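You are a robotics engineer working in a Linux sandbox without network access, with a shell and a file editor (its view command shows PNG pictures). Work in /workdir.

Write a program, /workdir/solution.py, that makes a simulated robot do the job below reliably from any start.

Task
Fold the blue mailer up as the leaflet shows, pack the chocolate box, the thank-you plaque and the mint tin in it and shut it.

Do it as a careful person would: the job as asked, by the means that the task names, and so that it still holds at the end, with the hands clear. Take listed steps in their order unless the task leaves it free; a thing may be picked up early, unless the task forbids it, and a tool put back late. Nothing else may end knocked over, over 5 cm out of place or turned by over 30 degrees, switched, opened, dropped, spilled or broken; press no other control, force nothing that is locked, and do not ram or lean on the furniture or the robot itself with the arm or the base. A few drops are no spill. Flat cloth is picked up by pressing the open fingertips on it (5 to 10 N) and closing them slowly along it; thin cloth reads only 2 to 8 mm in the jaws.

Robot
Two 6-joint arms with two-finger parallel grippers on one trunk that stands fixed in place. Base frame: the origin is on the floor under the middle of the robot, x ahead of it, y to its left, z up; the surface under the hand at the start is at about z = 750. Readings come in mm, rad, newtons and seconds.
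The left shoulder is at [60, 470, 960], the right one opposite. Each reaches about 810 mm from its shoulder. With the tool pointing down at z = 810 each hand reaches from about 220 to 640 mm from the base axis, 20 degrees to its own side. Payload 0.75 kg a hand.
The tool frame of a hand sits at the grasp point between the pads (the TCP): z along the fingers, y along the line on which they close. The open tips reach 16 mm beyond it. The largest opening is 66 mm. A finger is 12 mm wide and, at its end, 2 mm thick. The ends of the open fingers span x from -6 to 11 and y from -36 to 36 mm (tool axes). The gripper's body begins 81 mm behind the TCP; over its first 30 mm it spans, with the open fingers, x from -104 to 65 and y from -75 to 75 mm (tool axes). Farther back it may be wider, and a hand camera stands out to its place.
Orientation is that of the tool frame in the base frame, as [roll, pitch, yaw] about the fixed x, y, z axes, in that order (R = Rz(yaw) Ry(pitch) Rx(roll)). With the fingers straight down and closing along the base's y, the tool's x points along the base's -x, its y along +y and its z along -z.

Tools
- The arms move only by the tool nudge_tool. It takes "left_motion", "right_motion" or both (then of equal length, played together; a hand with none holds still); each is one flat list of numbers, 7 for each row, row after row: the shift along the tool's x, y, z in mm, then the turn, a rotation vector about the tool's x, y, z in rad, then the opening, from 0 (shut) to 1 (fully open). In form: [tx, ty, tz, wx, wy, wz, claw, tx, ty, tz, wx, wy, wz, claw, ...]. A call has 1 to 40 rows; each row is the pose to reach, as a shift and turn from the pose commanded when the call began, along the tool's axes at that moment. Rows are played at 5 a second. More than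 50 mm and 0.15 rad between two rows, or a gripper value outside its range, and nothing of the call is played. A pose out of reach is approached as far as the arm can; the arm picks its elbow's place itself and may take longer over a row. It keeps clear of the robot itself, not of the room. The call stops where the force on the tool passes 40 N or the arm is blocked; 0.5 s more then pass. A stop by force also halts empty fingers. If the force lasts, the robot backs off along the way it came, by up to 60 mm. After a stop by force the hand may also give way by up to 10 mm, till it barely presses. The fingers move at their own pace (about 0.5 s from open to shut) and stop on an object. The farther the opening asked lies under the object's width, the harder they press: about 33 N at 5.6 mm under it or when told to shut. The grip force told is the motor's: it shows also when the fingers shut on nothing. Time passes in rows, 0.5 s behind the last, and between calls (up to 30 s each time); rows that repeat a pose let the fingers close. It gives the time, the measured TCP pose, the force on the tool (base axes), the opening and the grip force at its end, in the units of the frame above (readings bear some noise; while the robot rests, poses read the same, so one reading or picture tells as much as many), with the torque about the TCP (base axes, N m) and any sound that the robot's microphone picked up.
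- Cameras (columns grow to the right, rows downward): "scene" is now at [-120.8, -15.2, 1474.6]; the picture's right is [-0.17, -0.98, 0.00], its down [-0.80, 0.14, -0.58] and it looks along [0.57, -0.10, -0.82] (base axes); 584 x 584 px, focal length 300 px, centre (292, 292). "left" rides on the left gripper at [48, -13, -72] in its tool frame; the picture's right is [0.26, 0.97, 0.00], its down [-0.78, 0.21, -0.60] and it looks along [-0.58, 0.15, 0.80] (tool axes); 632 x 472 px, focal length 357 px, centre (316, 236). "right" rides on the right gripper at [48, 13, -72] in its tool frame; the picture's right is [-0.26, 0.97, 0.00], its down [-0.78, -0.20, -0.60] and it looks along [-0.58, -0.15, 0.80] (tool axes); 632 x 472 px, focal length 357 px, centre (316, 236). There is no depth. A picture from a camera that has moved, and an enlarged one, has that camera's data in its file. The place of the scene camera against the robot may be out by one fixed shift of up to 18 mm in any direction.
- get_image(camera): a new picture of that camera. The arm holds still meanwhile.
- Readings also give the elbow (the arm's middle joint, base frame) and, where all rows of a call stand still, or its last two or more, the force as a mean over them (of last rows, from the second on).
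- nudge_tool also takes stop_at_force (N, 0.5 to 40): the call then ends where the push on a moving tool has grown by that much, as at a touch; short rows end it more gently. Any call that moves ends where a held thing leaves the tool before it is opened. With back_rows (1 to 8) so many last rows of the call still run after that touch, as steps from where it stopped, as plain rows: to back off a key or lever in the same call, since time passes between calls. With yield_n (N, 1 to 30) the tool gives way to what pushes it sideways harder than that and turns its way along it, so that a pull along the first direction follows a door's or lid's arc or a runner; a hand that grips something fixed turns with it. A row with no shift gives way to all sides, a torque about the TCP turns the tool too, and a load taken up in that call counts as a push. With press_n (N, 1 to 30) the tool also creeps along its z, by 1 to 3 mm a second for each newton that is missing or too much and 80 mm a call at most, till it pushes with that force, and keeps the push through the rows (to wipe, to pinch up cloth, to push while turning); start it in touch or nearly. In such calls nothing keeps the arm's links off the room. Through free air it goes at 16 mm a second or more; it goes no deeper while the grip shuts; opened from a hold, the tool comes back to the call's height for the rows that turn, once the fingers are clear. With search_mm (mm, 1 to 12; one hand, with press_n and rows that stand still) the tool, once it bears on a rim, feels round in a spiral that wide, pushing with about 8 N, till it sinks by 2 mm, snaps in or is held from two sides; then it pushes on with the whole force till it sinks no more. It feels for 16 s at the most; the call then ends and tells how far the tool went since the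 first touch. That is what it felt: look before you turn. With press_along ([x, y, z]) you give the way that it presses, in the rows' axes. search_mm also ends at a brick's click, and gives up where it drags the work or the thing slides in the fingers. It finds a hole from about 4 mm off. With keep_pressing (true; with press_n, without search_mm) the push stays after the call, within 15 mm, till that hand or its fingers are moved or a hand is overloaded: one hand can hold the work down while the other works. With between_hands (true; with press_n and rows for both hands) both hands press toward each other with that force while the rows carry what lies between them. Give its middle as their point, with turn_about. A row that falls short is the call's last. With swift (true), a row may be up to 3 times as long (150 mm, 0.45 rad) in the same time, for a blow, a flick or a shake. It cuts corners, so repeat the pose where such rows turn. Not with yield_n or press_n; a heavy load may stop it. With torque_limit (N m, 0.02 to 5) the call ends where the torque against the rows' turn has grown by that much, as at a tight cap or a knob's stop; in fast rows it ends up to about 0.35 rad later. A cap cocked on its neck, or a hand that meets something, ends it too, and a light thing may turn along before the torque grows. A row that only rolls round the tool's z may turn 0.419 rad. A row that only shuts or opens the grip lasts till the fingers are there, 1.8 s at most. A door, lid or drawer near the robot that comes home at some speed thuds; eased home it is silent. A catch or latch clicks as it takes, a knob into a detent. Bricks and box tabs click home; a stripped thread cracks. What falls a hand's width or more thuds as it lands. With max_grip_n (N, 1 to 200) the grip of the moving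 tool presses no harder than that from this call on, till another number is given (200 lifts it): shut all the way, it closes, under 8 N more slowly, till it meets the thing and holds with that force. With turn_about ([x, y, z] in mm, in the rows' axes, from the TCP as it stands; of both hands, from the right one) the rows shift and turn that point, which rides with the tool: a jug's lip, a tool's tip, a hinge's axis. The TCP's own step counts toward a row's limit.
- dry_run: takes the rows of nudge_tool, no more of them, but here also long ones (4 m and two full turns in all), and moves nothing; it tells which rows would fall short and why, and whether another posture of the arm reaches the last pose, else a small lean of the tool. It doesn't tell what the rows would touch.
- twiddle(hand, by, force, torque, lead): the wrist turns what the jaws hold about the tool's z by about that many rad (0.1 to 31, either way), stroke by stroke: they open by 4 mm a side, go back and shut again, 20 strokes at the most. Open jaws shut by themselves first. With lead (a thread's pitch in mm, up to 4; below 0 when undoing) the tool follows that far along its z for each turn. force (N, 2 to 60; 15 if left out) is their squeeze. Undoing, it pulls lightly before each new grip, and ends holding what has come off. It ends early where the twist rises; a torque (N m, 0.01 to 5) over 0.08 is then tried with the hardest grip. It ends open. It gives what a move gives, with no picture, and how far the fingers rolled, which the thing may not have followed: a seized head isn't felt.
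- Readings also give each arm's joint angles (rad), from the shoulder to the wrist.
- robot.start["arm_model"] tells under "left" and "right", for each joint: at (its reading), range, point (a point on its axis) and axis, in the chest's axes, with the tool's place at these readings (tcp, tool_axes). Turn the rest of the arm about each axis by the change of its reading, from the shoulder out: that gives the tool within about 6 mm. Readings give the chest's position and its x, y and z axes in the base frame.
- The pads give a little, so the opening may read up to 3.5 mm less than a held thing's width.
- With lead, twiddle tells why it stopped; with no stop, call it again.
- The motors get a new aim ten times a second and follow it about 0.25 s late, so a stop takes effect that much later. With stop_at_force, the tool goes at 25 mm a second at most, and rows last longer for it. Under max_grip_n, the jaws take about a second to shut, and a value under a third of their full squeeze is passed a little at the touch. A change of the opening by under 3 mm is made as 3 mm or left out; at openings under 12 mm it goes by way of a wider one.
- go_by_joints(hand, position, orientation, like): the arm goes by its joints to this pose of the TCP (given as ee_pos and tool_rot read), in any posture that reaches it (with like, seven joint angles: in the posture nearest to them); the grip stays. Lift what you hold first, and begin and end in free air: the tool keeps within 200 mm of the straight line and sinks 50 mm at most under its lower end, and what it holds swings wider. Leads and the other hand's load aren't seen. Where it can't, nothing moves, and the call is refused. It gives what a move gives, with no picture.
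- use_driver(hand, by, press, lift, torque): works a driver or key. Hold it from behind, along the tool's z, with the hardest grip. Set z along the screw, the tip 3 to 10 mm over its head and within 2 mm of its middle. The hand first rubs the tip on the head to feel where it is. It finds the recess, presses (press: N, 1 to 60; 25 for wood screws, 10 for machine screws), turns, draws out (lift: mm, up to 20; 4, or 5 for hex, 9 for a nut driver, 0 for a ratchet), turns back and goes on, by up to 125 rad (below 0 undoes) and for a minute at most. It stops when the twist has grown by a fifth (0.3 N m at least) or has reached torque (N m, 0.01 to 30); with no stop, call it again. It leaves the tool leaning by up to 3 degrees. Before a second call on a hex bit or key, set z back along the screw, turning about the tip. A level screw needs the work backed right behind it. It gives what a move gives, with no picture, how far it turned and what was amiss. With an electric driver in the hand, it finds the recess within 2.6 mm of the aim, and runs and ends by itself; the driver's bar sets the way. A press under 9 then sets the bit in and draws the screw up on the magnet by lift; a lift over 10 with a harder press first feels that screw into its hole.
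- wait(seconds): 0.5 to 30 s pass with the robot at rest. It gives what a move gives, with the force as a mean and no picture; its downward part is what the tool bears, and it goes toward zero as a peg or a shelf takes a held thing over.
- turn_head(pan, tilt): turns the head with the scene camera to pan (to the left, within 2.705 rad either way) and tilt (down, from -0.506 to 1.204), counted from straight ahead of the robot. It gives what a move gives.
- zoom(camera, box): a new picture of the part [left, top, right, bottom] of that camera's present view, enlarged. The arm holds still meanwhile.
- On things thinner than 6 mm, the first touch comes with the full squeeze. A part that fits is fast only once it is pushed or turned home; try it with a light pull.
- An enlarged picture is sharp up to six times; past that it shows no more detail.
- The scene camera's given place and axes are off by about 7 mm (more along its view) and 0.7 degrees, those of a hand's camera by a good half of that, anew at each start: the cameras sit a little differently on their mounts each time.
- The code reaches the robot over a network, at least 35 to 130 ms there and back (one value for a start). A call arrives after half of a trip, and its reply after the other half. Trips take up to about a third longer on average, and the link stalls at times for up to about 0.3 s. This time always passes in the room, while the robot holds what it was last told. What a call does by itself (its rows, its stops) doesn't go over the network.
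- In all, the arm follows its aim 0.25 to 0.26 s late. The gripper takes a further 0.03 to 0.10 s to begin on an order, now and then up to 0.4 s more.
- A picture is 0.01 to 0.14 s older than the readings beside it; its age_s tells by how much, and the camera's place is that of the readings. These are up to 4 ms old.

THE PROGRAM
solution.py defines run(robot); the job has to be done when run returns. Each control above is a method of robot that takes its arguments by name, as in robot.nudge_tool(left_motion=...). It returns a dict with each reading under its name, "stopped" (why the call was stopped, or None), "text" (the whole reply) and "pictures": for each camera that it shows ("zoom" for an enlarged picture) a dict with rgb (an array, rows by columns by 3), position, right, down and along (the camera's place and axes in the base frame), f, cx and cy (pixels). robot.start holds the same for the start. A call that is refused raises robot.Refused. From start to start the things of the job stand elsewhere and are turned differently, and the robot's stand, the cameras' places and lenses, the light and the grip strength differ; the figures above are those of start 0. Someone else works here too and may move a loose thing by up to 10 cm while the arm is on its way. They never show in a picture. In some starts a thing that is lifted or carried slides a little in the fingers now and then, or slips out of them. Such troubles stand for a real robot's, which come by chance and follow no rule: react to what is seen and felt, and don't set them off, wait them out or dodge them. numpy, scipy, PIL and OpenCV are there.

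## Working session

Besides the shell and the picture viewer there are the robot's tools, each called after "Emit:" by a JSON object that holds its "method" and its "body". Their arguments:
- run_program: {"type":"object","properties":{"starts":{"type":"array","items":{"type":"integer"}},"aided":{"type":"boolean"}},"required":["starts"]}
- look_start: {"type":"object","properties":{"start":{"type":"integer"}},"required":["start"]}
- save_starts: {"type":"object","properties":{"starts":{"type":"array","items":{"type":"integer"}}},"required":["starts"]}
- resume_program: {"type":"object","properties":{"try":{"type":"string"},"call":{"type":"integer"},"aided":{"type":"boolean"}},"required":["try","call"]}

Start 0 reads:
time_s: 0.0
left_ee_pos: [348.1, 54.4, 1005.3]
left_tool_rot: [3.126, -0.009, 3.138]
left_contact_force: [0.3, -1.0, -0.1]
left_torque: [-0.03, 0.0, 0.0]
left_width: 66.0
left_finger_force: 0.0
left_joint angles: [0.965, 0.56, 0.0, 0.934, 0.0, 1.665, 0.96]
left_elbow: [180.0, 296.9, 1181.9]
right_ee_pos: [431.3, -304.4, 993.8]
right_tool_rot: [-3.136, -0.012, -3.138]
right_contact_force: [0.3, 0.1, 0.7]
right_torque: [-0.03, 0.03, -0.03]
right_width: 66.0
right_finger_force: 0.1
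right_joint angles: [0.419, 0.185, 0.0, 1.553, 0.0, 1.417, 0.415]
right_elbow: [163.8, -424.0, 1244.1]
chest position: [0.1, -0.0, 960.0]
chest axes: [[1.0, 0.0, 0.0], [0.0, 1.0, 0.0], [0.0, 0.0, 1.0]]
head pan, tilt: [-0.175, 0.955]
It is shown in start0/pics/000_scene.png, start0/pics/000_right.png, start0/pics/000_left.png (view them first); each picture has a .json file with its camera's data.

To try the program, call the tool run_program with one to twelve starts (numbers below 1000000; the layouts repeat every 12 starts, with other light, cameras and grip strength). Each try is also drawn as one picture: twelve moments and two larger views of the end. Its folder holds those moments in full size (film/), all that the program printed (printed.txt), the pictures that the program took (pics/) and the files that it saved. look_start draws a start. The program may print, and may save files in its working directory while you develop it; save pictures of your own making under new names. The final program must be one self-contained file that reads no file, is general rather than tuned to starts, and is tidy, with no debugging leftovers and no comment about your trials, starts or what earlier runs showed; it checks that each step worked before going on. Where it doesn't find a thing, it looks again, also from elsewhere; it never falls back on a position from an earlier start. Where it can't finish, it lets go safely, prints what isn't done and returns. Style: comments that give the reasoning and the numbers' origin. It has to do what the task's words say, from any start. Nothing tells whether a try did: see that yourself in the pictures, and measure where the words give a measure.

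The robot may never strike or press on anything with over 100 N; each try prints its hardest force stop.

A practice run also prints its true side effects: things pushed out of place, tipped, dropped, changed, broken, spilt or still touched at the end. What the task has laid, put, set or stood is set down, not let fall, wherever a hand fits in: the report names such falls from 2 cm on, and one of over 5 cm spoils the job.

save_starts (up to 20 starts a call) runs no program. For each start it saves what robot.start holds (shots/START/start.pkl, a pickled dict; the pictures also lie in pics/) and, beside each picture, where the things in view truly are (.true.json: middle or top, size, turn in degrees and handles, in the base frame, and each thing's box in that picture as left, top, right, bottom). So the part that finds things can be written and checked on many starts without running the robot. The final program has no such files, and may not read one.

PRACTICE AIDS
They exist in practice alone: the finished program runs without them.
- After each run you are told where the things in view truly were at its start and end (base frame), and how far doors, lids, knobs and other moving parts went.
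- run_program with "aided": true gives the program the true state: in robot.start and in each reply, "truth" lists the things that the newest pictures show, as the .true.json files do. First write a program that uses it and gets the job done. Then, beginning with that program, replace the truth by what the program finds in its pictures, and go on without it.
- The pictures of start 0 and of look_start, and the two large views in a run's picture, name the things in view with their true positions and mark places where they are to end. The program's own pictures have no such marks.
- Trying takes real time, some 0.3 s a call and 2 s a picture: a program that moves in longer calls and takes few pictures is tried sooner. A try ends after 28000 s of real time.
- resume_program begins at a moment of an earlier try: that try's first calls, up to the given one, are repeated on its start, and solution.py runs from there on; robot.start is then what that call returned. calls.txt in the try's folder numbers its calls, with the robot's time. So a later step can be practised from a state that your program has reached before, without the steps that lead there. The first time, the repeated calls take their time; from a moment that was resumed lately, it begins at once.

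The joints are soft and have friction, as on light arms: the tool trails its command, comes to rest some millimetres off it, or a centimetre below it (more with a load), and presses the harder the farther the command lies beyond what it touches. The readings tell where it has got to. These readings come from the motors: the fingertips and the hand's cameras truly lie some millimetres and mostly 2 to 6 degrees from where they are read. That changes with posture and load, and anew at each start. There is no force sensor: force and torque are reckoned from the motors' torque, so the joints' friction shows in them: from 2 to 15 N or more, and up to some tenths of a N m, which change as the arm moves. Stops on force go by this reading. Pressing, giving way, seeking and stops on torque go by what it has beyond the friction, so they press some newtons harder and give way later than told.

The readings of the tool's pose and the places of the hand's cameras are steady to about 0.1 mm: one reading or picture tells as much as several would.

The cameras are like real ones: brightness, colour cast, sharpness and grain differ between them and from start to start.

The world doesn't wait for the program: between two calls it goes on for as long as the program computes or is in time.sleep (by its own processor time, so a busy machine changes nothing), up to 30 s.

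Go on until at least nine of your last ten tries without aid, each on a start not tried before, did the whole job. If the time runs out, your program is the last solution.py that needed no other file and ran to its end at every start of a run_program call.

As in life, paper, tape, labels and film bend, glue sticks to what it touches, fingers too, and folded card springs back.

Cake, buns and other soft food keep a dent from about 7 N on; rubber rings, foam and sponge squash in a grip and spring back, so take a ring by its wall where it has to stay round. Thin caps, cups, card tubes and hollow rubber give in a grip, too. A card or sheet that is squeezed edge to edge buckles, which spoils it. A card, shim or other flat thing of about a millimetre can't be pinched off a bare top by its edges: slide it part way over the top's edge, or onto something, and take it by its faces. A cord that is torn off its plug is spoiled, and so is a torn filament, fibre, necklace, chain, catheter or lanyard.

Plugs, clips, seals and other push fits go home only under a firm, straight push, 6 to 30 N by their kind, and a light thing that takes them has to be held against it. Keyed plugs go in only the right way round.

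```bash
cd /workdir; ls -laR . | head -50; cat start0/pics/*.json; nproc; free -g; python3 -c "import sys, numpy, scipy, cv2, PIL; print(sys.version, numpy.__version__, scipy.__version__, cv2.__version__, PIL.__version__)"; pip list 2>/dev/null
```

```text
.:
total 16
drwxr-xr-x  4 agent agent 4096 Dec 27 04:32 .
drwxr-xr-x 22 root  root  4096 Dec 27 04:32 ..
drwxr-xr-x  2 agent agent 4096 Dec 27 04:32 pics
drwxr-xr-x  3 agent agent 4096 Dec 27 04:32 start0

./pics:
total 8
drwxr-xr-x 2 agent agent 4096 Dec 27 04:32 .
drwxr-xr-x 4 agent agent 4096 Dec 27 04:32 ..

./start0:
total 12
drwxr-xr-x 3 agent agent 4096 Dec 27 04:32 .
drwxr-xr-x 4 agent agent 4096 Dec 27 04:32 ..
drwxr-xr-x 2 agent agent 4096 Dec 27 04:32 pics

./start0/pics:
total 1216
drwxr-xr-x 2 agent agent   4096 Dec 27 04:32 .
drwxr-xr-x 3 agent agent   4096 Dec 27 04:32 ..
-rw-r--r-- 1 agent agent    195 Jan  1  1970 000_left.json
-rw-r--r-- 1 agent agent 352518 Jan  1  1970 000_left.png
-rw-r--r-- 1 agent agent    199 Jan  1  1970 000_right.json
-rw-r--r-- 1 agent agent 416588 Jan  1  1970 000_right.png
-rw-r--r-- 1 agent agent    198 Jan  1  1970 000_scene.json
-rw-r--r-- 1 agent agent 448984 Jan  1  1970 000_scene.png
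{"position": [301.0, 40.6, 1077.1], "right": [-0.2503, 0.9681, 0.0158], "down": [0.7825, 0.1926, 0.5922], "along": [0.5703, 0.1606, -0.8056], "f": 356.8, "cx": 316.0, "cy": 236.0, "age_s": 0.037}{"position": [382.6, -291.8, 1066.6], "right": [0.2534, 0.9673, -0.0096], "down": [0.7837, -0.1995, 0.5883], "along": [0.5672, -0.1565, -0.8086], "f": 356.8, "cx": 316.0, "cy": 236.0, "age_s": 0.042}{"position": [-120.8, -15.2, 1474.6], "right": [-0.1738, -0.9848, 0.0], "down": [-0.8037, 0.1418, -0.5778], "along": [0.5691, -0.1004, -0.8161], "f": 300.4, "cx": 292.0, "cy": 292.0, "age_s": 0.034}2
               total        used        free      shared  buff/cache   available
Mem:               3           0           3           0           0           3
Swap:              0           0           0
3.13.15 (main, Aug  5 2026, 12:25:43) [GCC 15.3.0] 2.3.5 1.16.1 4.12.0 12.3.0
```

View /workdir/start0/pics/000_scene.png

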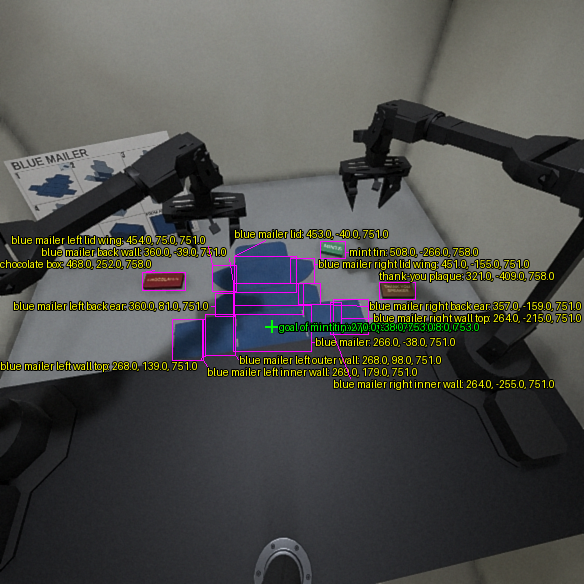

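View /workdir/start0/pics/000_right.png

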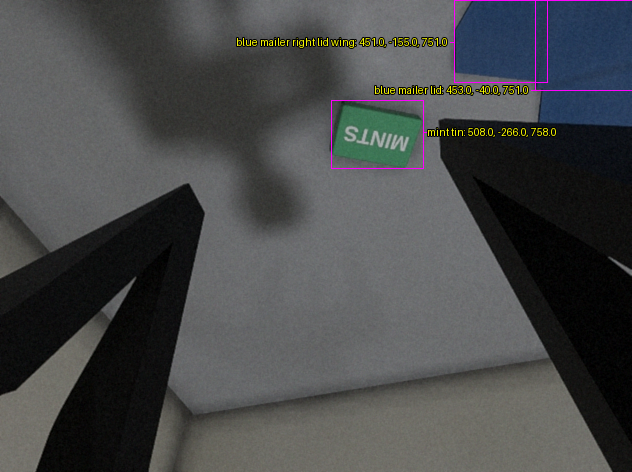

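View /workdir/start0/pics/000_left.png

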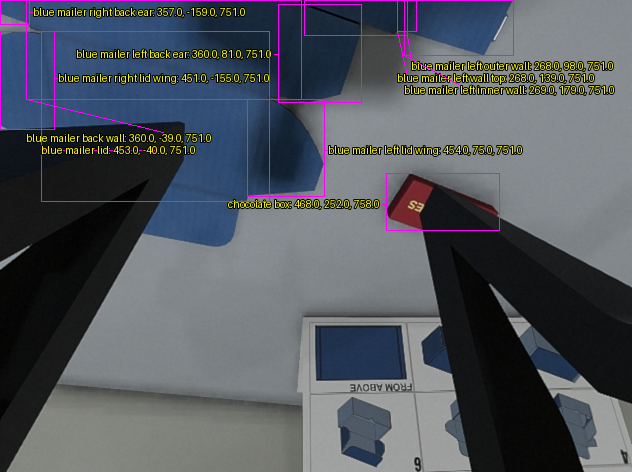

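Emit:
{"method": "save_starts", "body": {"starts": [0,1,2,3,4,5,6,7,8,9,10,11]}}

```text
shots/0: start.pkl, pics/000_scene.true.json, pics/000_right.true.json, pics/000_left.true.json
shots/1: start.pkl, pics/000_scene.true.json, pics/000_right.true.json, pics/000_left.true.json
shots/2: start.pkl, pics/000_scene.true.json, pics/000_right.true.json, pics/000_left.true.json
shots/3: start.pkl, pics/000_scene.true.json, pics/000_right.true.json, pics/000_left.true.json
shots/4: start.pkl, pics/000_scene.true.json, pics/000_right.true.json, pics/000_left.true.json
shots/5: start.pkl, pics/000_scene.true.json, pics/000_right.true.json, pics/000_left.true.json
shots/6: start.pkl, pics/000_scene.true.json, pics/000_right.true.json, pics/000_left.true.json
shots/7: start.pkl, pics/000_scene.true.json, pics/000_right.true.json, pics/000_left.true.json
shots/8: start.pkl, pics/000_scene.true.json, pics/000_right.true.json, pics/000_left.true.json
shots/9: start.pkl, pics/000_scene.true.json, pics/000_right.true.json, pics/000_left.true.json
shots/10: start.pkl, pics/000_scene.true.json, pics/000_right.true.json, pics/000_left.true.json
shots/11: start.pkl, pics/000_scene.true.json, pics/000_right.true.json, pics/000_left.true.json
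```

```bash
cd /workdir; ls -R shots/0; cat shots/0/pics/000_scene.true.json; echo; python3 -c "
import pickle
s=pickle.load(open('shots/0/start.pkl','rb'))
for k,v in s.items():
    if k=='pictures':
        for c,p in v.items(): print(c,{a:(b if a!='rgb' else b.shape) for a,b in p.items()})
    else: print(k,':',v)
"
```

```text
shots/0:
pics
start.pkl

shots/0/pics:
000_left.json
000_left.png
000_left.true.json
000_right.json
000_right.png
000_right.true.json
000_scene.json
000_scene.png
000_scene.true.json
{"time_s": 0.0, "things": [{"name": "blue mailer", "centre": [266.0, -38.0, 751.0], "size": [196.0, 113.0, 3.0], "yaw": -91.0, "tilt": 0, "foot_top_z": [750.0, 753.0], "box": [233, 305, 311, 351]}, {"name": "chocolate box", "centre": [468.0, 252.0, 758.0], "size": [110.0, 50.0, 17.0], "yaw": -97.0, "tilt": 0, "foot_top_z": [750.0, 767.0], "box": [142, 272, 185, 290]}, {"name": "blue mailer inside", "top": [270.0, -38.0, 753.0], "size": [152.0, 86.0], "yaw": -91.0}, {"name": "thank-you plaque", "centre": [321.0, -409.0, 758.0], "size": [90.0, 52.0, 16.0], "yaw": -100.0, "tilt": 0, "foot_top_z": [750.0, 766.0], "box": [379, 282, 415, 299]}, {"name": "mint tin", "centre": [508.0, -266.0, 758.0], "size": [70.0, 45.0, 16.0], "yaw": -116.0, "tilt": 0, "foot_top_z": [750.0, 766.0], "box": [320, 241, 345, 258]}, {"name": "blue mailer left back ear", "centre": [360.0, 81.0, 751.0], "handles": [[357.0, 100.0, 751.0]], "moves": "turns", "axis": [1.0, -0.01, 0.0], "pivot": [362.0, 56.0, 751.0], "now": 0.0, "shut_open": [90.0, 0.0], "box": [215, 293, 234, 316]}, {"name": "blue mailer left outer wall", "centre": [268.0, 98.0, 751.0], "moves": "turns", "axis": [1.0, -0.01, 0.0], "pivot": [268.0, 60.0, 751.0], "now": -0.0, "shut_open": [90.0, 0.0], "box": [205, 314, 235, 355]},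 {"name": "blue mailer back wall", "centre": [360.0, -39.0, 751.0], "moves": "turns", "axis": [-0.01, -1.0, 0.0], "pivot": [323.0, -39.0, 751.0], "now": -0.0, "shut_open": [90.0, 0.0], "box": [233, 283, 303, 314]}, {"name": "blue mailer left lid wing", "centre": [454.0, 75.0, 751.0], "handles": [[464.0, 105.0, 751.0]], "moves": "turns", "axis": [1.0, -0.01, 0.0], "pivot": [452.0, 47.0, 751.0], "now": 0.0, "shut_open": [90.0, 0.0], "box": [212, 265, 236, 291]}, {"name": "blue mailer left wall top", "centre": [268.0, 139.0, 751.0], "moves": "turns", "axis": [1.0, -0.01, 0.0], "pivot": [268.0, 135.0, 751.0], "now": 0.0, "shut_open": [90.0, 0.0], "box": [202, 319, 205, 356]}, {"name": "blue mailer right lid wing", "centre": [451.0, -155.0, 751.0], "handles": [[461.0, -185.0, 751.0]], "moves": "turns", "axis": [-1.0, 0.01, 0.0], "pivot": [450.0, -127.0, 751.0], "now": 0.0, "shut_open": [90.0, 0.0], "box": [290, 258, 314, 283]}, {"name": "blue mailer lid", "centre": [453.0, -40.0, 751.0], "moves": "turns", "axis": [-0.01, -1.0, 0.0], "pivot": [398.0, -39.0, 751.0], "now": -0.0, "shut_open": [90.0, 0.0], "box": [234, 256, 296, 292]}, {"name": "blue mailer right back ear", "centre": [357.0, -159.0, 751.0], "handles": [[353.0, -178.0, 751.0]], "moves": "turns", "axis": [-1.0, 0.01, 0.0], "pivot": [360.0, -134.0, 751.0], "now": 0.0, "shut_open": [90.0, 0.0], "box": [298, 283, 320, 304]}, {"name": "blue mailer left inner wall", "centre": [269.0, 179.0, 751.0], "handles": [[269.0, 209.0, 751.0]], "moves": "turns", "axis": [1.0, -0.01, 0.0], "pivot": [269.0, 142.0, 751.0], "now": 0.0, "shut_open": [90.0, 0.0], "box": [172, 319, 203, 360]}, {"name": "blue mailer right inner wall", "centre": [264.0, -255.0, 751.0], "handles": [[263.0, -284.0, 751.0]], "moves": "turns", "axis": [-1.0, 0.01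, 0.0], "pivot": [264.0, -218.0, 751.0], "now": 0.0, "shut_open": [90.0, 0.0], "box": [333, 299, 368, 334]}, {"name": "blue mailer right wall top", "centre": [264.0, -215.0, 751.0], "moves": "turns", "axis": [-1.0, 0.01, 0.0], "pivot": [264.0, -211.0, 751.0], "now": 0.0, "shut_open": [90.0, 0.0], "box": [330, 302, 341, 334]}]}
stopped : None
text : time_s: 0.0
left_ee_pos: [348.1, 54.4, 1005.3]
left_tool_rot: [3.126, -0.009, 3.138]
left_contact_force: [0.3, -1.0, -0.1]
left_torque: [-0.03, 0.0, 0.0]
left_width: 66.0
left_finger_force: 0.0
left_joint angles: [0.965, 0.56, 0.0, 0.934, 0.0, 1.665, 0.96]
left_elbow: [180.0, 296.9, 1181.9]
right_ee_pos: [431.3, -304.4, 993.8]
right_tool_rot: [-3.136, -0.012, -3.138]
right_contact_force: [0.3, 0.1, 0.7]
right_torque: [-0.03, 0.03, -0.03]
right_width: 66.0
right_finger_force: 0.1
right_joint angles: [0.419, 0.185, 0.0, 1.553, 0.0, 1.417, 0.415]
right_elbow: [163.8, -424.0, 1244.1]
chest position: [0.1, -0.0, 960.0]
chest axes: [[1.0, 0.0, 0.0], [0.0, 1.0, 0.0], [0.0, 0.0, 1.0]]
head pan, tilt: [-0.175, 0.955]
time_s : 0.0
left_ee_pos : [348.1, 54.4, 1005.3]
left_tool_rot : [3.126, -0.009, 3.138]
left_contact_force : [0.3, -1.0, -0.1]
left_torque : [-0.03, 0.0, 0.0]
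left_width : 66.0
left_finger_force : 0.0
left_joint angles : [0.965, 0.56, 0.0, 0.934, 0.0, 1.665, 0.96]
left_elbow : [180.0, 296.9, 1181.9]
right_ee_pos : [431.3, -304.4, 993.8]
right_tool_rot : [-3.136, -0.012, -3.138]
right_contact_force : [0.3, 0.1, 0.7]
right_torque : [-0.03, 0.03, -0.03]
right_width : 66.0
right_finger_force : 0.1
right_joint angles : [0.419, 0.185, 0.0, 1.553, 0.0, 1.417, 0.415]
right_elbow : [163.8, -424.0, 1244.1]
chest position : [0.1, -0.0, 960.0]
chest axes : [[1.0, 0.0, 0.0], [0.0, 1.0, 0.0], [0.0, 0.0, 1.0]]
head pan, tilt : [-0.175, 0.955]
scene {'position': array([-120.8,  -15.2, 1474.6]), 'right': array([-0.1738, -0.9848,  0.    ]), 'down': array([-0.8037,  0.1418, -0.5778]), 'along': array([ 0.5691, -0.1004, -0.8161]), 'f': 300.4, 'cx': 292.0, 'cy': 292.0, 'age_s': 0.034, 'rgb': (584, 584, 3)}
right {'position': array([ 382.6, -291.8, 1066.6]), 'right': array([ 0.2534,  0.9673, -0.0096]), 'down': array([ 0.7837, -0.1995,  0.5883]), 'along': array([ 0.5672, -0.1565, -0.8086]), 'f': 356.8, 'cx': 316.0, 'cy': 236.0, 'age_s': 0.042, 'rgb': (472, 632, 3)}
left {'position': array([ 301. ,   40.6, 1077.1]), 'right': array([-0.2503,  0.9681,  0.0158]), 'down': array([0.7825, 0.1926, 0.5922]), 'along': array([ 0.5703,  0.1606, -0.8056]), 'f': 356.8, 'cx': 316.0, 'cy': 236.0, 'age_s': 0.037, 'rgb': (472, 632, 3)}
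arm_model : {'left': {'at': [0.96499, 0.56095, 0.0, 0.9341, -0.00017, 1.66452, 0.96011], 'range': [[-3.05433, 3.05433], [-1.81514, 1.22173], [0.0, 0.0], [0.03491, 3.10669], [-3.05433, 3.05433], [-1.8326, 2.19911], [-3.05433, 3.05433]], 'point': [[60.0, 470.0, -48.0], [60.0, 470.0, 0.0], [60.0, 470.0, 0.0], [179.6, 297.4, 222.3], [293.2, 133.4, 237.5], [350.0, 51.5, 245.0], [348.9, 53.0, 140.3]], 'axis': [[0.0, 0.0, -1.0], [0.822, 0.5695, 0.0], [0.0, 0.0, 0.0], [0.822, 0.5695, 0.0], [-0.5679, 0.8196, -0.0756], [0.822, 0.5695, 0.0001], [0.0102, -0.015, 0.9998]], 'slides': [False, False, False, False, False, False, False], 'tcp': [348.0, 54.4, 45.3], 'tool_axes': [[-0.9999, 0.004, 0.0095], [0.0041, 0.9999, 0.0149], [-0.0094, 0.015, -0.9998]]}, 'right': {'at': [0.41958, 0.18535, 0.0, 1.55404, 0.0, 1.41686, 0.41452], 'range': [[-3.05433, 3.05433], [-1.81514, 1.22173], [0.0, 0.0], [0.03491, 3.10669], [-3.05433, 3.05433], [-1.8326, 2.19911], [-3.05433, 3.05433]], 'point': [[60.0, -470.0, -48.1], [60.0, -470.0, 0.0], [60.0, -470.0, 0.0], [164.0, -423.6, 283.9], [344.0, -343.3, 250.3], [434.0, -303.1, 233.5], [432.6, -303.8, 128.8]], 'axis': [[0.0, 0.0, 1.0], [-0.4074, 0.9133, 0.0], [0.0, 0.0, 0.0], [-0.4074, 0.9133, 0.0], [0.9003, 0.4016, -0.1679], [-0.4074, 0.9133, -0.0001], [-0.0135, -0.0061, -0.9999]], 'slides': [False, False, False, False, False, False, False], 'tcp': [431.4, -304.4, 33.8], 'tool_axes': [[-0.9999, -0.0042, 0.0127], [-0.0043, 1.0, -0.006], [-0.0127, -0.0061, -0.9999]]}}
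```

```bash
cd /workdir; python3 -c "
from PIL import Image
W=Image.new('RGB',(584*4,400*3))
for i in range(12):
    im=Image.open(f'shots/{i}/pics/000_scene.png').crop((0,60,584,460))
    W.paste(im,((i%4)*584,(i//4)*400))
W.save('/tmp/all.png')
"
```

```text
(no output)
```

View /tmp/all.png

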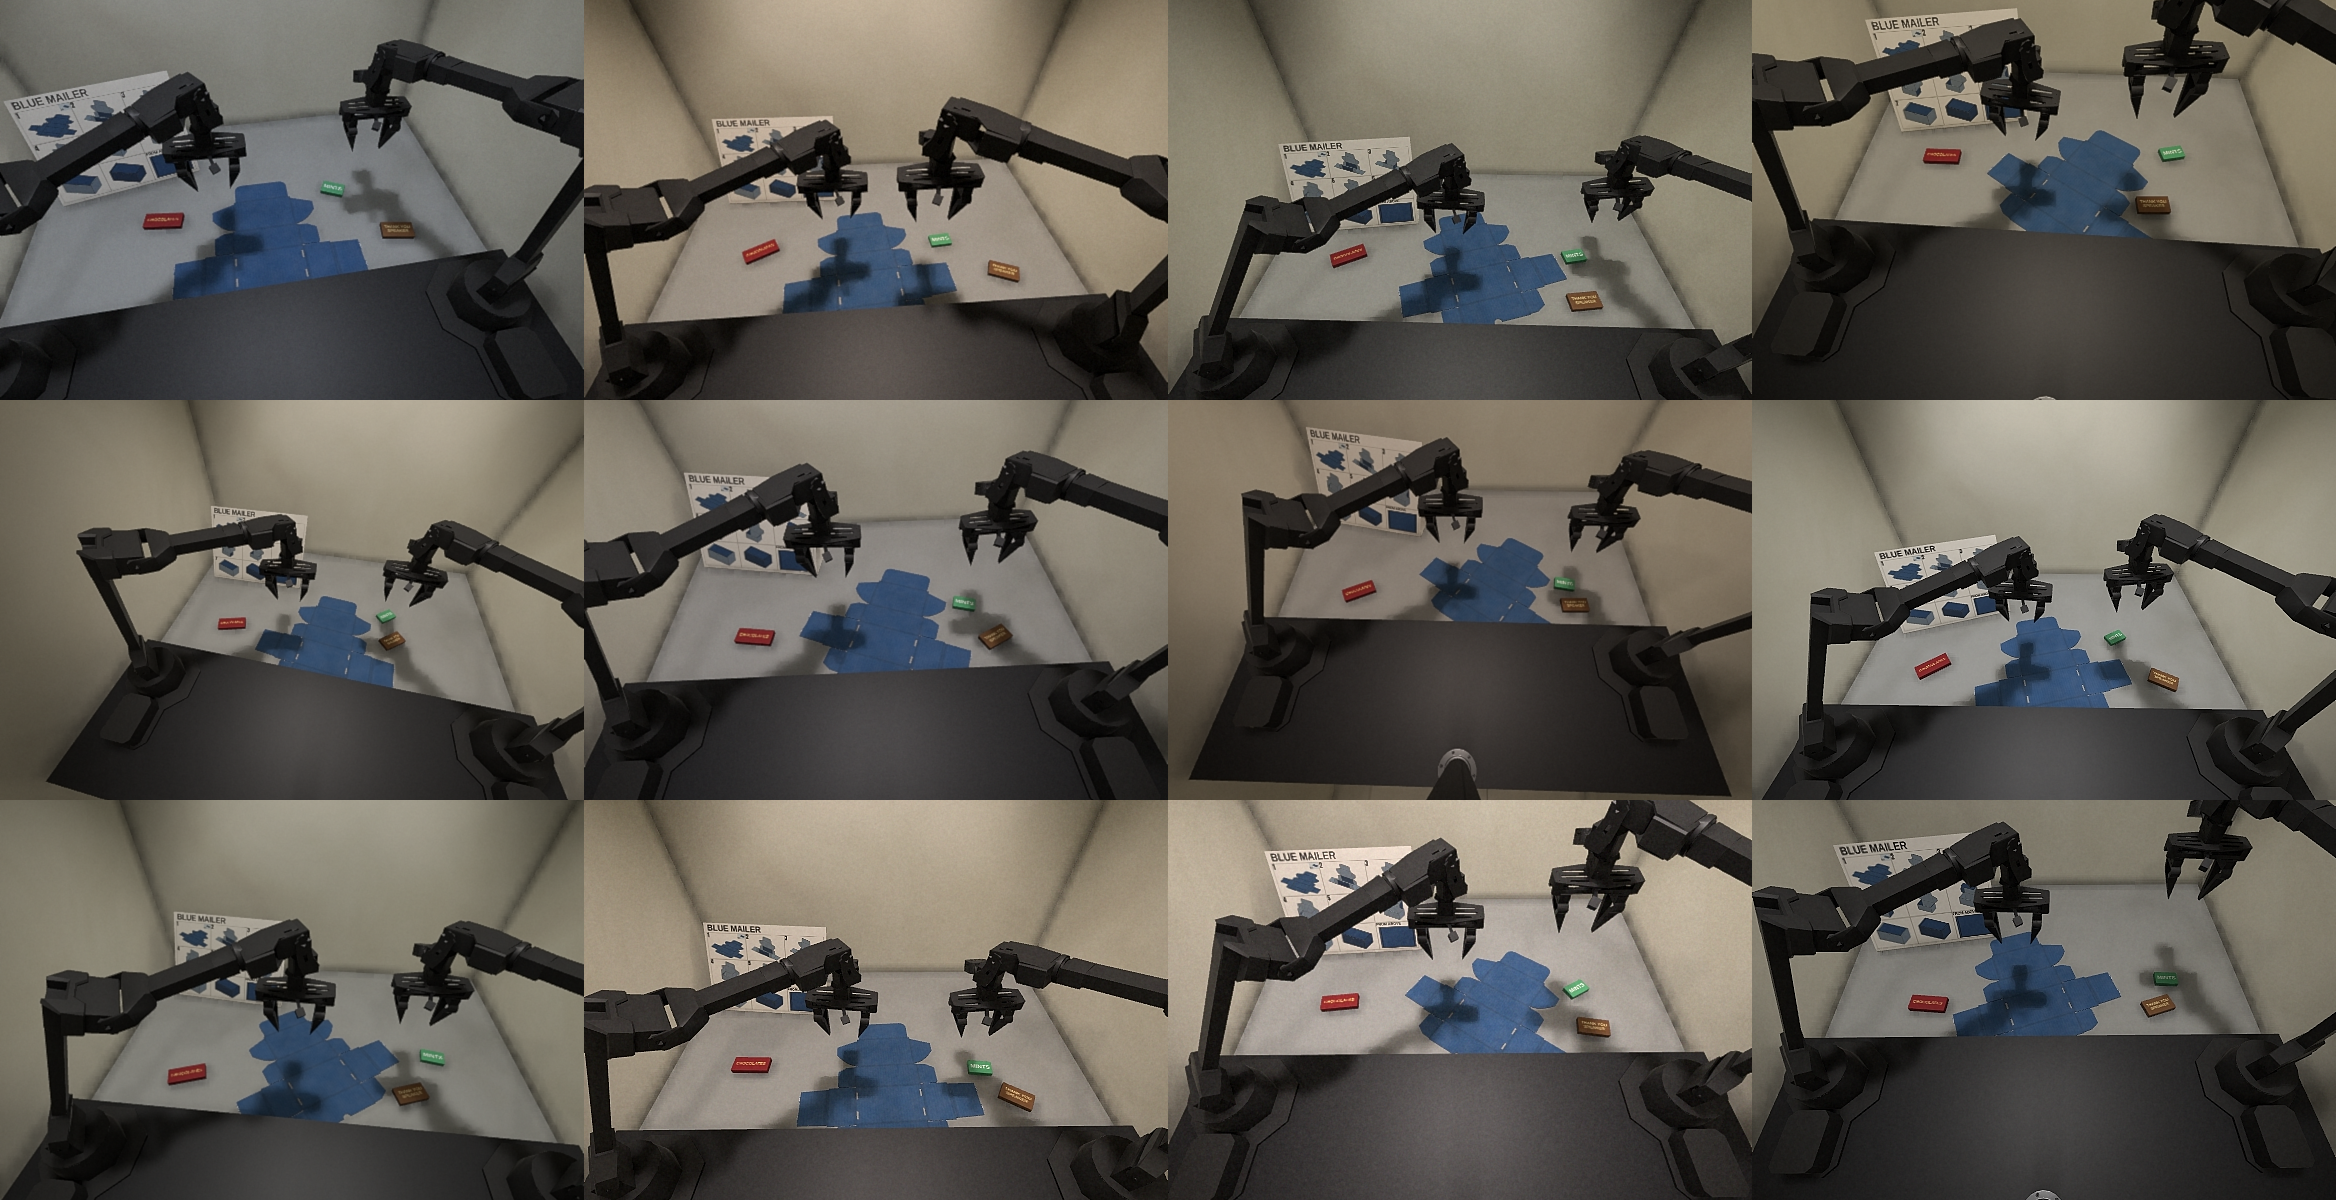

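```bash
cd /workdir; python3 -c "
import json,pickle
import numpy as np
for i in range(12):
    T={}
    for c in ['scene','left','right']:
        for t in json.load(open(f'shots/{i}/pics/000_{c}.true.json'))['things']:
            T[t['name']]=t
    s=pickle.load(open(f'shots/{i}/start.pkl','rb'))
    print(i, s['chest position'], s['pictures']['scene']['position'], s['pictures']['scene']['f'], s['pictures']['left']['f'],s['pictures']['right']['f'], s['left_ee_pos'], s['right_ee_pos'])
    for n in ['blue mailer','blue mailer inside','chocolate box','thank-you plaque','mint tin']:
        if n in T:
            t=T[n]; print('   ',n,t.get('centre',t.get('top')),t['size'],t['yaw'])
    if i==2:
        for n,t in T.items(): print(n,{k:v for k,v in t.items() if k not in('name','box')})
"
```

```text
0 [0.1, -0.0, 960.0] [-120.8  -15.2 1474.6] 300.4 356.8 356.8 [348.1, 54.4, 1005.3] [431.3, -304.4, 993.8]
    blue mailer [266.0, -38.0, 751.0] [196.0, 113.0, 3.0] -91.0
    blue mailer inside [270.0, -38.0, 753.0] [152.0, 86.0] -91.0
    chocolate box [468.0, 252.0, 758.0] [110.0, 50.0, 17.0] -97.0
    thank-you plaque [321.0, -409.0, 758.0] [90.0, 52.0, 16.0] -100.0
    mint tin [508.0, -266.0, 758.0] [70.0, 45.0, 16.0] -116.0
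1 [-0.1, -0.0, 959.9] [-112.2   -6.9 1483.7] 268.5 356.8 356.8 [343.5, 78.8, 1013.0] [259.9, -125.1, 1082.8]
    blue mailer [282.0, 7.0, 751.0] [196.0, 113.0, 3.0] -85.0
    blue mailer inside [286.0, 7.0, 753.0] [152.0, 86.0] -85.0
    chocolate box [434.0, 357.0, 758.0] [110.0, 50.0, 17.0] -63.0
    thank-you plaque [306.0, -408.0, 758.0] [90.0, 52.0, 16.0] -112.0
    mint tin [441.0, -239.0, 758.0] [70.0, 45.0, 16.0] -85.0
2 [-0.0, 0.0, 960.1] [-110.3    1.7 1485.9] 280.7 356.8 356.8 [350.2, 32.4, 988.3] [404.3, -363.6, 985.0]
    blue mailer [346.0, -65.0, 751.0] [196.0, 113.0, 3.0] -74.0
    blue mailer inside [350.0, -64.0, 753.0] [152.0, 86.0] -74.0
    chocolate box [434.0, 375.0, 758.0] [110.0, 50.0, 17.0] -63.0
    thank-you plaque [287.0, -351.0, 758.0] [90.0, 52.0, 16.0] -83.0
    mint tin [449.0, -361.0, 758.0] [70.0, 45.0, 16.0] -79.0
blue mailer {'centre': [346.0, -65.0, 751.0], 'size': [196.0, 113.0, 3.0], 'yaw': -74.0, 'tilt': 0, 'foot_top_z': [750.0, 753.0]}
chocolate box {'centre': [434.0, 375.0, 758.0], 'size': [110.0, 50.0, 17.0], 'yaw': -63.0, 'tilt': 0, 'foot_top_z': [750.0, 767.0]}
blue mailer inside {'top': [350.0, -64.0, 753.0], 'size': [152.0, 86.0], 'yaw': -74.0}
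thank-you plaque {'centre': [287.0, -351.0, 758.0], 'size': [90.0, 52.0, 16.0], 'yaw': -83.0, 'tilt': 0, 'foot_top_z': [750.0, 766.0]}
mint tin {'centre': [449.0, -361.0, 758.0], 'size': [70.0, 45.0, 16.0], 'yaw': -79.0, 'tilt': 0, 'foot_top_z': [750.0, 766.0]}
blue mailer left outer wall {'centre': [309.0, 66.0, 751.0], 'moves': 'turns', 'axis': [0.96, 0.27, 0.0], 'pivot': [319.0, 29.0, 751.0], 'now': -0.0, 'shut_open': [90.0, 0.0]}
blue mailer left back ear {'centre': [402.0, 76.0, 751.0], 'handles': [[393.0, 93.0, 751.0]], 'moves': 'turns', 'axis': [0.96, 0.27, 0.0], 'pivot': [411.0, 52.0, 751.0], 'now': 0.0, 'shut_open': [90.0, 0.0]}
blue mailer right inner wall {'centre': [405.0, -274.0, 751.0], 'handles': [[413.0, -302.0, 751.0]], 'moves': 'turns', 'axis': [-0.96, -0.27, 0.0], 'pivot': [395.0, -238.0, 751.0], 'now': 0.0, 'shut_open': [90.0, 0.0]}
blue mailer left wall top {'centre': [297.0, 105.0, 751.0], 'moves': 'turns', 'axis': [0.96, 0.27, 0.0], 'pivot': [298.0, 102.0, 751.0], 'now': 0.0, 'shut_open': [90.0, 0.0]}
blue mailer back wall {'centre': [436.0, -39.0, 751.0], 'moves': 'turns', 'axis': [0.27, -0.96, 0.0], 'pivot': [400.0, -50.0, 751.0], 'now': -0.0, 'shut_open': [90.0, 0.0]}
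blue mailer right wall top {'centre': [394.0, -235.0, 751.0], 'moves': 'turns', 'axis': [-0.96, -0.27, 0.0], 'pivot': [393.0, -232.0, 751.0], 'now': 0.0, 'shut_open': [90.0, 0.0]}
blue mailer left inner wall {'centre': [286.0, 144.0, 751.0], 'handles': [[278.0, 172.0, 751.0]], 'moves': 'turns', 'axis': [0.96, 0.27, 0.0], 'pivot': [296.0, 108.0, 751.0], 'now': 0.0, 'shut_open': [90.0, 0.0]}
blue mailer left front ear {'centre': [224.0, 25.0, 751.0], 'handles': [[222.0, 45.0, 751.0]], 'moves': 'turns', 'axis': [0.96, 0.27, 0.0], 'pivot': [229.0, 0.0, 751.0], 'now': -0.0, 'shut_open': [90.0, 0.0]}
blue mailer left lid wing {'centre': [493.0, 96.0, 751.0], 'handles': [[495.0, 128.0, 751.0]], 'moves': 'turns', 'axis': [0.96, 0.27, 0.0], 'pivot': [500.0, 69.0, 751.0], 'now': 0.0, 'shut_open': [90.0, 0.0]}
blue mailer front wall {'centre': [256.0, -91.0, 751.0], 'moves': 'turns', 'axis': [-0.27, 0.96, 0.0], 'pivot': [291.0, -81.0, 751.0], 'now': -0.0, 'shut_open': [90.0, 0.0]}
blue mailer right outer wall {'centre': [383.0, -196.0, 751.0], 'moves': 'turns', 'axis': [-0.96, -0.27, 0.0], 'pivot': [373.0, -160.0, 751.0], 'now': -0.0, 'shut_open': [90.0, 0.0]}
3 [-0.0, -0.1, 959.9] [-132.2    6.3 1462.9] 289.1 356.8 356.8 [340.0, 92.9, 988.9] [312.1, -165.1, 1084.3]
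    blue mailer [313.0, -18.0, 751.0] [196.0, 113.0, 3.0] -123.0
    blue mailer inside [316.0, -20.0, 753.0] [152.0, 86.0] -123.0
    chocolate box [460.0, 370.0, 758.0] [110.0, 50.0, 17.0] -89.0
    thank-you plaque [322.0, -264.0, 758.0] [90.0, 52.0, 16.0] -87.0
    mint tin [516.0, -340.0, 758.0] [70.0, 45.0, 16.0] -76.0
4 [-0.1, 0.0, 960.2] [-121.9   17.9 1474.1] 218.9 356.8 356.8 [326.6, 133.2, 1005.1] [373.9, -184.0, 1012.1]
    blue mailer [285.0, -3.0, 751.0] [196.0, 113.0, 3.0] -96.0
    blue mailer inside [289.0, -4.0, 753.0] [152.0, 86.0] -96.0
    chocolate box [355.0, 380.0, 758.0] [110.0, 50.0, 17.0] -74.0
    thank-you plaque [409.0, -255.0, 758.0] [90.0, 52.0, 16.0] -53.0
    mint tin [530.0, -236.0, 758.0] [70.0, 45.0, 16.0] -52.0
5 [-0.0, -0.1, 960.0] [-121.9   -3.3 1472.1] 284.1 356.8 356.8 [341.9, 83.7, 1028.0] [362.7, -277.1, 1024.8]
    blue mailer [310.0, -41.0, 751.0] [196.0, 113.0, 3.0] -110.0
    blue mailer inside [313.0, -43.0, 753.0] [152.0, 86.0] -110.0
    chocolate box [347.0, 346.0, 758.0] [110.0, 50.0, 17.0] -98.0
    thank-you plaque [312.0, -378.0, 758.0] [90.0, 52.0, 16.0] -63.0
    mint tin [443.0, -311.0, 758.0] [70.0, 45.0, 16.0] -105.0
6 [0.0, -0.0, 960.0] [-134.2    2.  1461.1] 238.1 356.8 356.8 [350.2, 36.1, 994.8] [332.2, -324.8, 985.6]
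    blue mailer [312.0, -76.0, 751.0] [196.0, 113.0, 3.0] -124.0
    blue mailer inside [315.0, -78.0, 753.0] [152.0, 86.0] -124.0
    chocolate box [328.0, 365.0, 758.0] [110.0, 50.0, 17.0] -64.0
    thank-you plaque [291.0, -387.0, 758.0] [90.0, 52.0, 16.0] -89.0
    mint tin [378.0, -366.0, 758.0] [70.0, 45.0, 16.0] -100.0
7 [-0.0, 0.0, 960.2] [-1.1180e+02  8.0000e-01  1.4839e+03] 251.5 356.8 356.8 [347.3, 58.0, 1013.1] [354.2, -220.6, 1052.5]
    blue mailer [290.0, -39.0, 751.0] [196.0, 113.0, 3.0] -77.0
    blue mailer inside [294.0, -38.0, 753.0] [152.0, 86.0] -77.0
    chocolate box [355.0, 376.0, 758.0] [110.0, 50.0, 17.0] -55.0
    thank-you plaque [313.0, -401.0, 758.0] [90.0, 52.0, 16.0] -117.0
    mint tin [492.0, -272.0, 758.0] [70.0, 45.0, 16.0] -61.0
8 [0.0, -0.1, 959.8] [-111.3    8.5 1485. ] 282.0 356.8 356.8 [285.0, 44.0, 1042.8] [352.3, -224.0, 1027.9]
    blue mailer [343.0, -31.0, 751.0] [196.0, 113.0, 3.0] -57.0
    blue mailer inside [346.0, -29.0, 753.0] [152.0, 86.0] -57.0
    chocolate box [323.0, 376.0, 758.0] [110.0, 50.0, 17.0] -72.0
    thank-you plaque [319.0, -282.0, 758.0] [90.0, 52.0, 16.0] -71.0
    mint tin [459.0, -374.0, 758.0] [70.0, 45.0, 16.0] -100.0
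9 [-0.1, -0.0, 959.9] [-110.3   -1.9 1486. ] 285.9 356.8 356.8 [344.8, 72.2, 992.0] [344.9, -234.9, 988.9]
    blue mailer [285.0, -40.0, 751.0] [196.0, 113.0, 3.0] -87.0
    blue mailer inside [289.0, -39.0, 753.0] [152.0, 86.0] -87.0
    chocolate box [416.0, 382.0, 758.0] [110.0, 50.0, 17.0] -91.0
    thank-you plaque [298.0, -398.0, 758.0] [90.0, 52.0, 16.0] -121.0
    mint tin [398.0, -318.0, 758.0] [70.0, 45.0, 16.0] -96.0
10 [-0.0, -0.1, 960.1] [-1.2760e+02 -1.4000e+00  1.4667e+03] 277.8 356.8 356.8 [350.9, 23.8, 999.6] [343.6, -237.5, 1078.4]
    blue mailer [316.0, -68.0, 751.0] [196.0, 113.0, 3.0] -125.0
    blue mailer inside [319.0, -70.0, 753.0] [152.0, 86.0] -125.0
    chocolate box [389.0, 362.0, 758.0] [110.0, 50.0, 17.0] -84.0
    thank-you plaque [295.0, -390.0, 758.0] [90.0, 52.0, 16.0] -99.0
    mint tin [435.0, -371.0, 758.0] [70.0, 45.0, 16.0] -60.0
11 [0.0, -0.0, 960.0] [-1.3090e+02 -1.1000e+00  1.4637e+03] 275.6 356.8 356.8 [347.5, 55.9, 1000.8] [409.6, -316.5, 1069.1]
    blue mailer [323.0, 10.0, 751.0] [196.0, 113.0, 3.0] -72.0
    blue mailer inside [327.0, 11.0, 753.0] [152.0, 86.0] -72.0
    chocolate box [328.0, 343.0, 758.0] [110.0, 50.0, 17.0] -95.0
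    thank-you plaque [315.0, -350.0, 758.0] [90.0, 52.0, 16.0] -72.0
    mint tin [415.0, -395.0, 758.0] [70.0, 45.0, 16.0] -93.0
```

```bash
mkdir -p /workdir/dev && cd /workdir && cat > dev/base0.py <<'EOF'
import numpy as np, pickle, json
from scipy.spatial.transform import Rotation as Rot
from PIL import Image

def rpy(r): return Rot.from_euler('xyz', r).as_matrix()
DOWN = np.array([[-1.,0,0],[0,1,0],[0,0,-1]])
def Rz(a): return Rot.from_euler('z', a, degrees=True).as_matrix()
def Ry(a): return Rot.from_euler('y', a, degrees=True).as_matrix()
def Rx(a): return Rot.from_euler('x', a, degrees=True).as_matrix()

class Arms:
    def __init__(s, robot):
        s.r = robot; s.last = robot.start
        s.cmd = {h: (np.array(robot.start[h+'_ee_pos']), rpy(robot.start[h+'_tool_rot'])) for h in ('left','right')}
        s.claw = {h: robot.start[h+'_width']/66 for h in ('left','right')}
    def go(s, step=40, astep=0.13, hold=0, kw={}, **tg):
        n = 1
        for h,(p,R,c) in tg.items():
            p0,R0 = s.cmd[h]
            n = max(n, int(np.ceil(np.linalg.norm(np.array(p)-p0)/step)), int(np.ceil(Rot.from_matrix(R0.T@R).magnitude()/astep)))
        args = {}
        for h,(p,R,c) in tg.items():
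            p0,R0 = s.cmd[h]
            d = R0.T@(np.array(p)-p0); w = Rot.from_matrix(R0.T@R).as_rotvec()
            rows = []
            for i in range(1,n+1+hold):
                f=min(1,i/n)
                rows += list(d*f)+list(w*f)+[c]
            args[h+'_motion'] = [float(x) for x in rows]
            s.cmd[h] = (np.array(p,float),R); s.claw[h]=c
        s.last = s.r.nudge_tool(**args, **kw)
        for h in tg:
            p,R = s.cmd[h]
            print(h,'cmd',p.round(1),'err',(np.array(s.last[h+'_ee_pos'])-p).round(1),'rot',np.degrees(Rot.from_matrix(rpy(s.last[h+'_tool_rot'])@R.T).as_rotvec()).round(1),'F',s.last[h+'_contact_force'], s.last['stopped'])
        return s.last
EOF
cat dev/base0.py > solution.py; cat >> solution.py <<'EOF'
def run(robot):
    A = Arms(robot)
    print([m for m in dir(robot) if not m.startswith('_')])
    r = A.go(left=([250,480,1000],DOWN,1), right=([330,-400,1050],DOWN,1))
    print(r['text']); print(r.keys(), r['pictures'].keys())
    r = robot.turn_head(pan=0.35, tilt=0.7); print(r['text'], r['pictures'].keys())
    r = robot.get_image(camera='scene')
    print(r['text'])
    robot.zoom(camera='scene', box=[150,150,400,400])
    # the leaflet through the left hand camera
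    r = A.go(left=([480,300,1000],Ry(-20)@DOWN,1))
    robot.get_image(camera='left')
    r = A.go(left=([540,300,960],Ry(-25)@DOWN,0))
    robot.get_image(camera='left')
    r = A.go(left=([330,0,1050],Ry(30)@DOWN,1))
    robot.get_image(camera='left')
    r = A.go(left=([250,-30,1050],Ry(35)@DOWN,0))
    robot.get_image(camera='left')
    print(r['text'])
    if 'truth' in r: print(r['truth'])
EOF
```

```text
(no output)
```

Emit:
{"method": "run_program", "body": {"starts": [2], "aided": true}}

```text
start 2: the program ran to its end; ended at 12 s after 12 calls; force stops 0; side effects: none; picture: runs/002_start2/film.png
truly, at the start (base frame, mm): blue mailer middle [346.0, -65.0, 751.0], turned -74.0 degrees; chocolate box middle [434.0, 375.0, 758.0], turned -63.0 degrees; blue mailer inside top [350.0, -64.0, 753.0], turned -74.0 degrees; thank-you plaque middle [287.0, -351.0, 758.0], turned -83.0 degrees; mint tin middle [449.0, -361.0, 758.0], turned -79.0 degrees; blue mailer left outer wall middle [309.0, 66.0, 751.0], turned to -0.0 degrees (shut 90.0, open 0.0); blue mailer left back ear middle [402.0, 76.0, 751.0], turned to 0.0 degrees (shut 90.0, open 0.0); blue mailer right inner wall middle [405.0, -274.0, 751.0], turned to 0.0 degrees (shut 90.0, open 0.0); blue mailer left wall top middle [297.0, 105.0, 751.0], turned to 0.0 degrees (shut 90.0, open 0.0); blue mailer back wall middle [436.0, -39.0, 751.0], turned to -0.0 degrees (shut 90.0, open 0.0); blue mailer right wall top middle [394.0, -235.0, 751.0], turned to 0.0 degrees (shut 90.0, open 0.0); blue mailer left inner wall middle [286.0, 144.0, 751.0], turned to 0.0 degrees (shut 90.0, open 0.0); blue mailer left front ear middle [224.0, 25.0, 751.0], turned to -0.0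 degrees (shut 90.0, open 0.0); blue mailer left lid wing middle [493.0, 96.0, 751.0], turned to 0.0 degrees (shut 90.0, open 0.0); blue mailer front wall middle [256.0, -91.0, 751.0], turned to -0.0 degrees (shut 90.0, open 0.0); blue mailer right outer wall middle [383.0, -196.0, 751.0], turned to -0.0 degrees (shut 90.0, open 0.0)
truly, at the end (base frame, mm): blue mailer middle [346.0, -65.0, 751.0], turned -74.0 degrees; chocolate box middle [434.0, 375.0, 758.0], turned -63.0 degrees; blue mailer inside top [350.0, -64.0, 753.0], turned -74.0 degrees; thank-you plaque middle [287.0, -351.0, 758.0], turned -83.0 degrees; mint tin middle [449.0, -361.0, 758.0], turned -79.0 degrees; blue mailer left outer wall middle [309.0, 66.0, 751.0], turned to -0.0 degrees (shut 90.0, open 0.0); blue mailer left wall top middle [297.0, 105.0, 751.0], turned to 0.0 degrees (shut 90.0, open 0.0); blue mailer left front ear middle [224.0, 25.0, 751.0], turned to -0.0 degrees (shut 90.0, open 0.0); blue mailer left back ear middle [402.0, 76.0, 751.0], turned to 0.0 degrees (shut 90.0, open 0.0); blue mailer left inner wall middle [286.0, 144.0, 751.0], turned to 0.0 degrees (shut 90.0, open 0.0); blue mailer front wall middle [256.0, -91.0, 751.0], turned to -0.0 degrees (shut 90.0, open 0.0); blue mailer back wall middle [436.0, -39.0, 751.0], turned to -0.0 degrees (shut 90.0, open 0.0); blue mailer left lid wing middle [493.0, 96.0, 751.0], turned to 0.0 degrees (shut 90.0, open 0.0); blue mailer right inner wall middle [405.0, -274.0, 751.0], turned to 0.0 degrees (shut 90.0, open 0.0); blue mailer lid middle [525.0, -14.0, 751.0], turned to -0.0 degrees (shut 90.0, open 0.0); blue mailer right wall top middle [394.0, -235.0, 751.0], turned to 0.0 degrees (shut 90.0, open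 0.0)
truly, parts that move: blue mailer left outer wall turns from 90 (shut) to 0 (open) degrees: -0 at the start, -0 to -0 on the way, -0 at the end; blue mailer left back ear turns from 90 (shut) to 0 (open) degrees: 0 at the start, 0 to 0 on the way, 0 at the end; blue mailer right inner wall turns from 90 (shut) to 0 (open) degrees: 0 at the start, 0 to 0 on the way, 0 at the end; blue mailer left wall top turns from 90 (shut) to 0 (open) degrees: 0 at the start, 0 to 0 on the way, 0 at the end; blue mailer back wall turns from 90 (shut) to 0 (open) degrees: -0 at the start, -0 to -0 on the way, -0 at the end; blue mailer right wall top turns from 90 (shut) to 0 (open) degrees: 0 at the start, 0 to 0 on the way, 0 at the end; blue mailer left inner wall turns from 90 (shut) to 0 (open) degrees: 0 at the start, 0 to 0 on the way, 0 at the end; blue mailer left front ear turns from 90 (shut) to 0 (open) degrees: -0 at the start, -0 to -0 on the way, -0 at the end
laque', 'centre': [287.0, -351.0, 758.0], 'size': [90.0, 52.0, 16.0], 'yaw': -83.0, 'tilt': 0, 'foot_top_z': [750.0, 766.0]}, {'name': 'mint tin', 'centre': [449.0, -361.0, 758.0], 'size': [70.0, 45.0, 16.0], 'yaw': -79.0, 'tilt': 0, 'foot_top_z': [750.0, 766.0]}, {'name': 'blue mailer left outer wall', 'centre': [309.0, 66.0, 751.0], 'moves': 'turns', 'axis': [0.96, 0.27, 0.0], 'pivot': [319.0, 29.0, 751.0], 'now': -0.0, 'shut_open': [90.0, 0.0]}, {'name': 'blue mailer left wall top', 'centre': [297.0, 105.0, 751.0], 'moves': 'turns', 'axis': [0.96, 0.27, 0.0], 'pivot': [298.0, 102.0, 751.0], 'now': 0.0, 'shut_open': [90.0, 0.0]}, {'name': 'blue mailer left front ear', 'centre': [224.0, 25.0, 751.0], 'handles': [[222.0, 45.0, 751.0]], 'moves': 'turns', 'axis': [0.96, 0.27, 0.0], 'pivot': [229.0, 0.0, 751.0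], 'now': -0.0, 'shut_open': [90.0, 0.0]}, {'name': 'blue mailer left back ear', 'centre': [402.0, 76.0, 751.0], 'handles': [[393.0, 93.0, 751.0]], 'moves': 'turns', 'axis': [0.96, 0.27, 0.0], 'pivot': [411.0, 52.0, 751.0], 'now': 0.0, 'shut_open': [90.0, 0.0]}, {'name': 'blue mailer left inner wall', 'centre': [286.0, 144.0, 751.0], 'handles': [[278.0, 172.0, 751.0]], 'moves': 'turns', 'axis': [0.96, 0.27, 0.0], 'pivot': [296.0, 108.0, 751.0], 'now': 0.0, 'shut_open': [90.0, 0.0]}, {'name': 'blue mailer front wall', 'centre': [256.0, -91.0, 751.0], 'moves': 'turns', 'axis': [-0.27, 0.96, 0.0], 'pivot': [291.0, -81.0, 751.0], 'now': -0.0, 'shut_open': [90.0, 0.0]}, {'name': 'blue mailer back wall', 'centre': [436.0, -39.0, 751.0], 'moves': 'turns', 'axis': [0.27, -0.96, 0.0], 'pivot': [400.0, -50.0, 751.0], 'now': -0.0, 'shut_open': [90.0, 0.0]}, {'name': 'blue mailer left lid wing', 'centre': [493.0, 96.0, 751.0], 'handles': [[495.0, 128.0, 751.0]], 'moves': 'turns', 'axis': [0.96, 0.27, 0.0], 'pivot': [500.0, 69.0, 751.0], 'now': 0.0, 'shut_open': [90.0, 0.0]}, {'name': 'blue mailer right inner wall', 'centre': [405.0, -274.0, 751.0], 'handles': [[413.0, -302.0, 751.0]], 'moves': 'turns', 'axis': [-0.96, -0.27, 0.0], 'pivot': [395.0, -238.0, 751.0], 'now': 0.0, 'shut_open': [90.0, 0.0]}, {'name': 'blue mailer lid', 'centre': [525.0, -14.0, 751.0], 'moves': 'turns', 'axis': [0.27, -0.96, 0.0], 'pivot': [472.0, -29.0, 751.0], 'now': -0.0, 'shut_open': [90.0, 0.0]}, {'name': 'blue mailer right wall top', 'centre': [394.0, -235.0, 751.0], 'moves': 'turns', 'axis': [-0.96, -0.27, 0.0], 'pivot': [393.0, -232.0, 751.0], 'now': 0.0, 'shut_open': [90.0, 0.0]}]
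```

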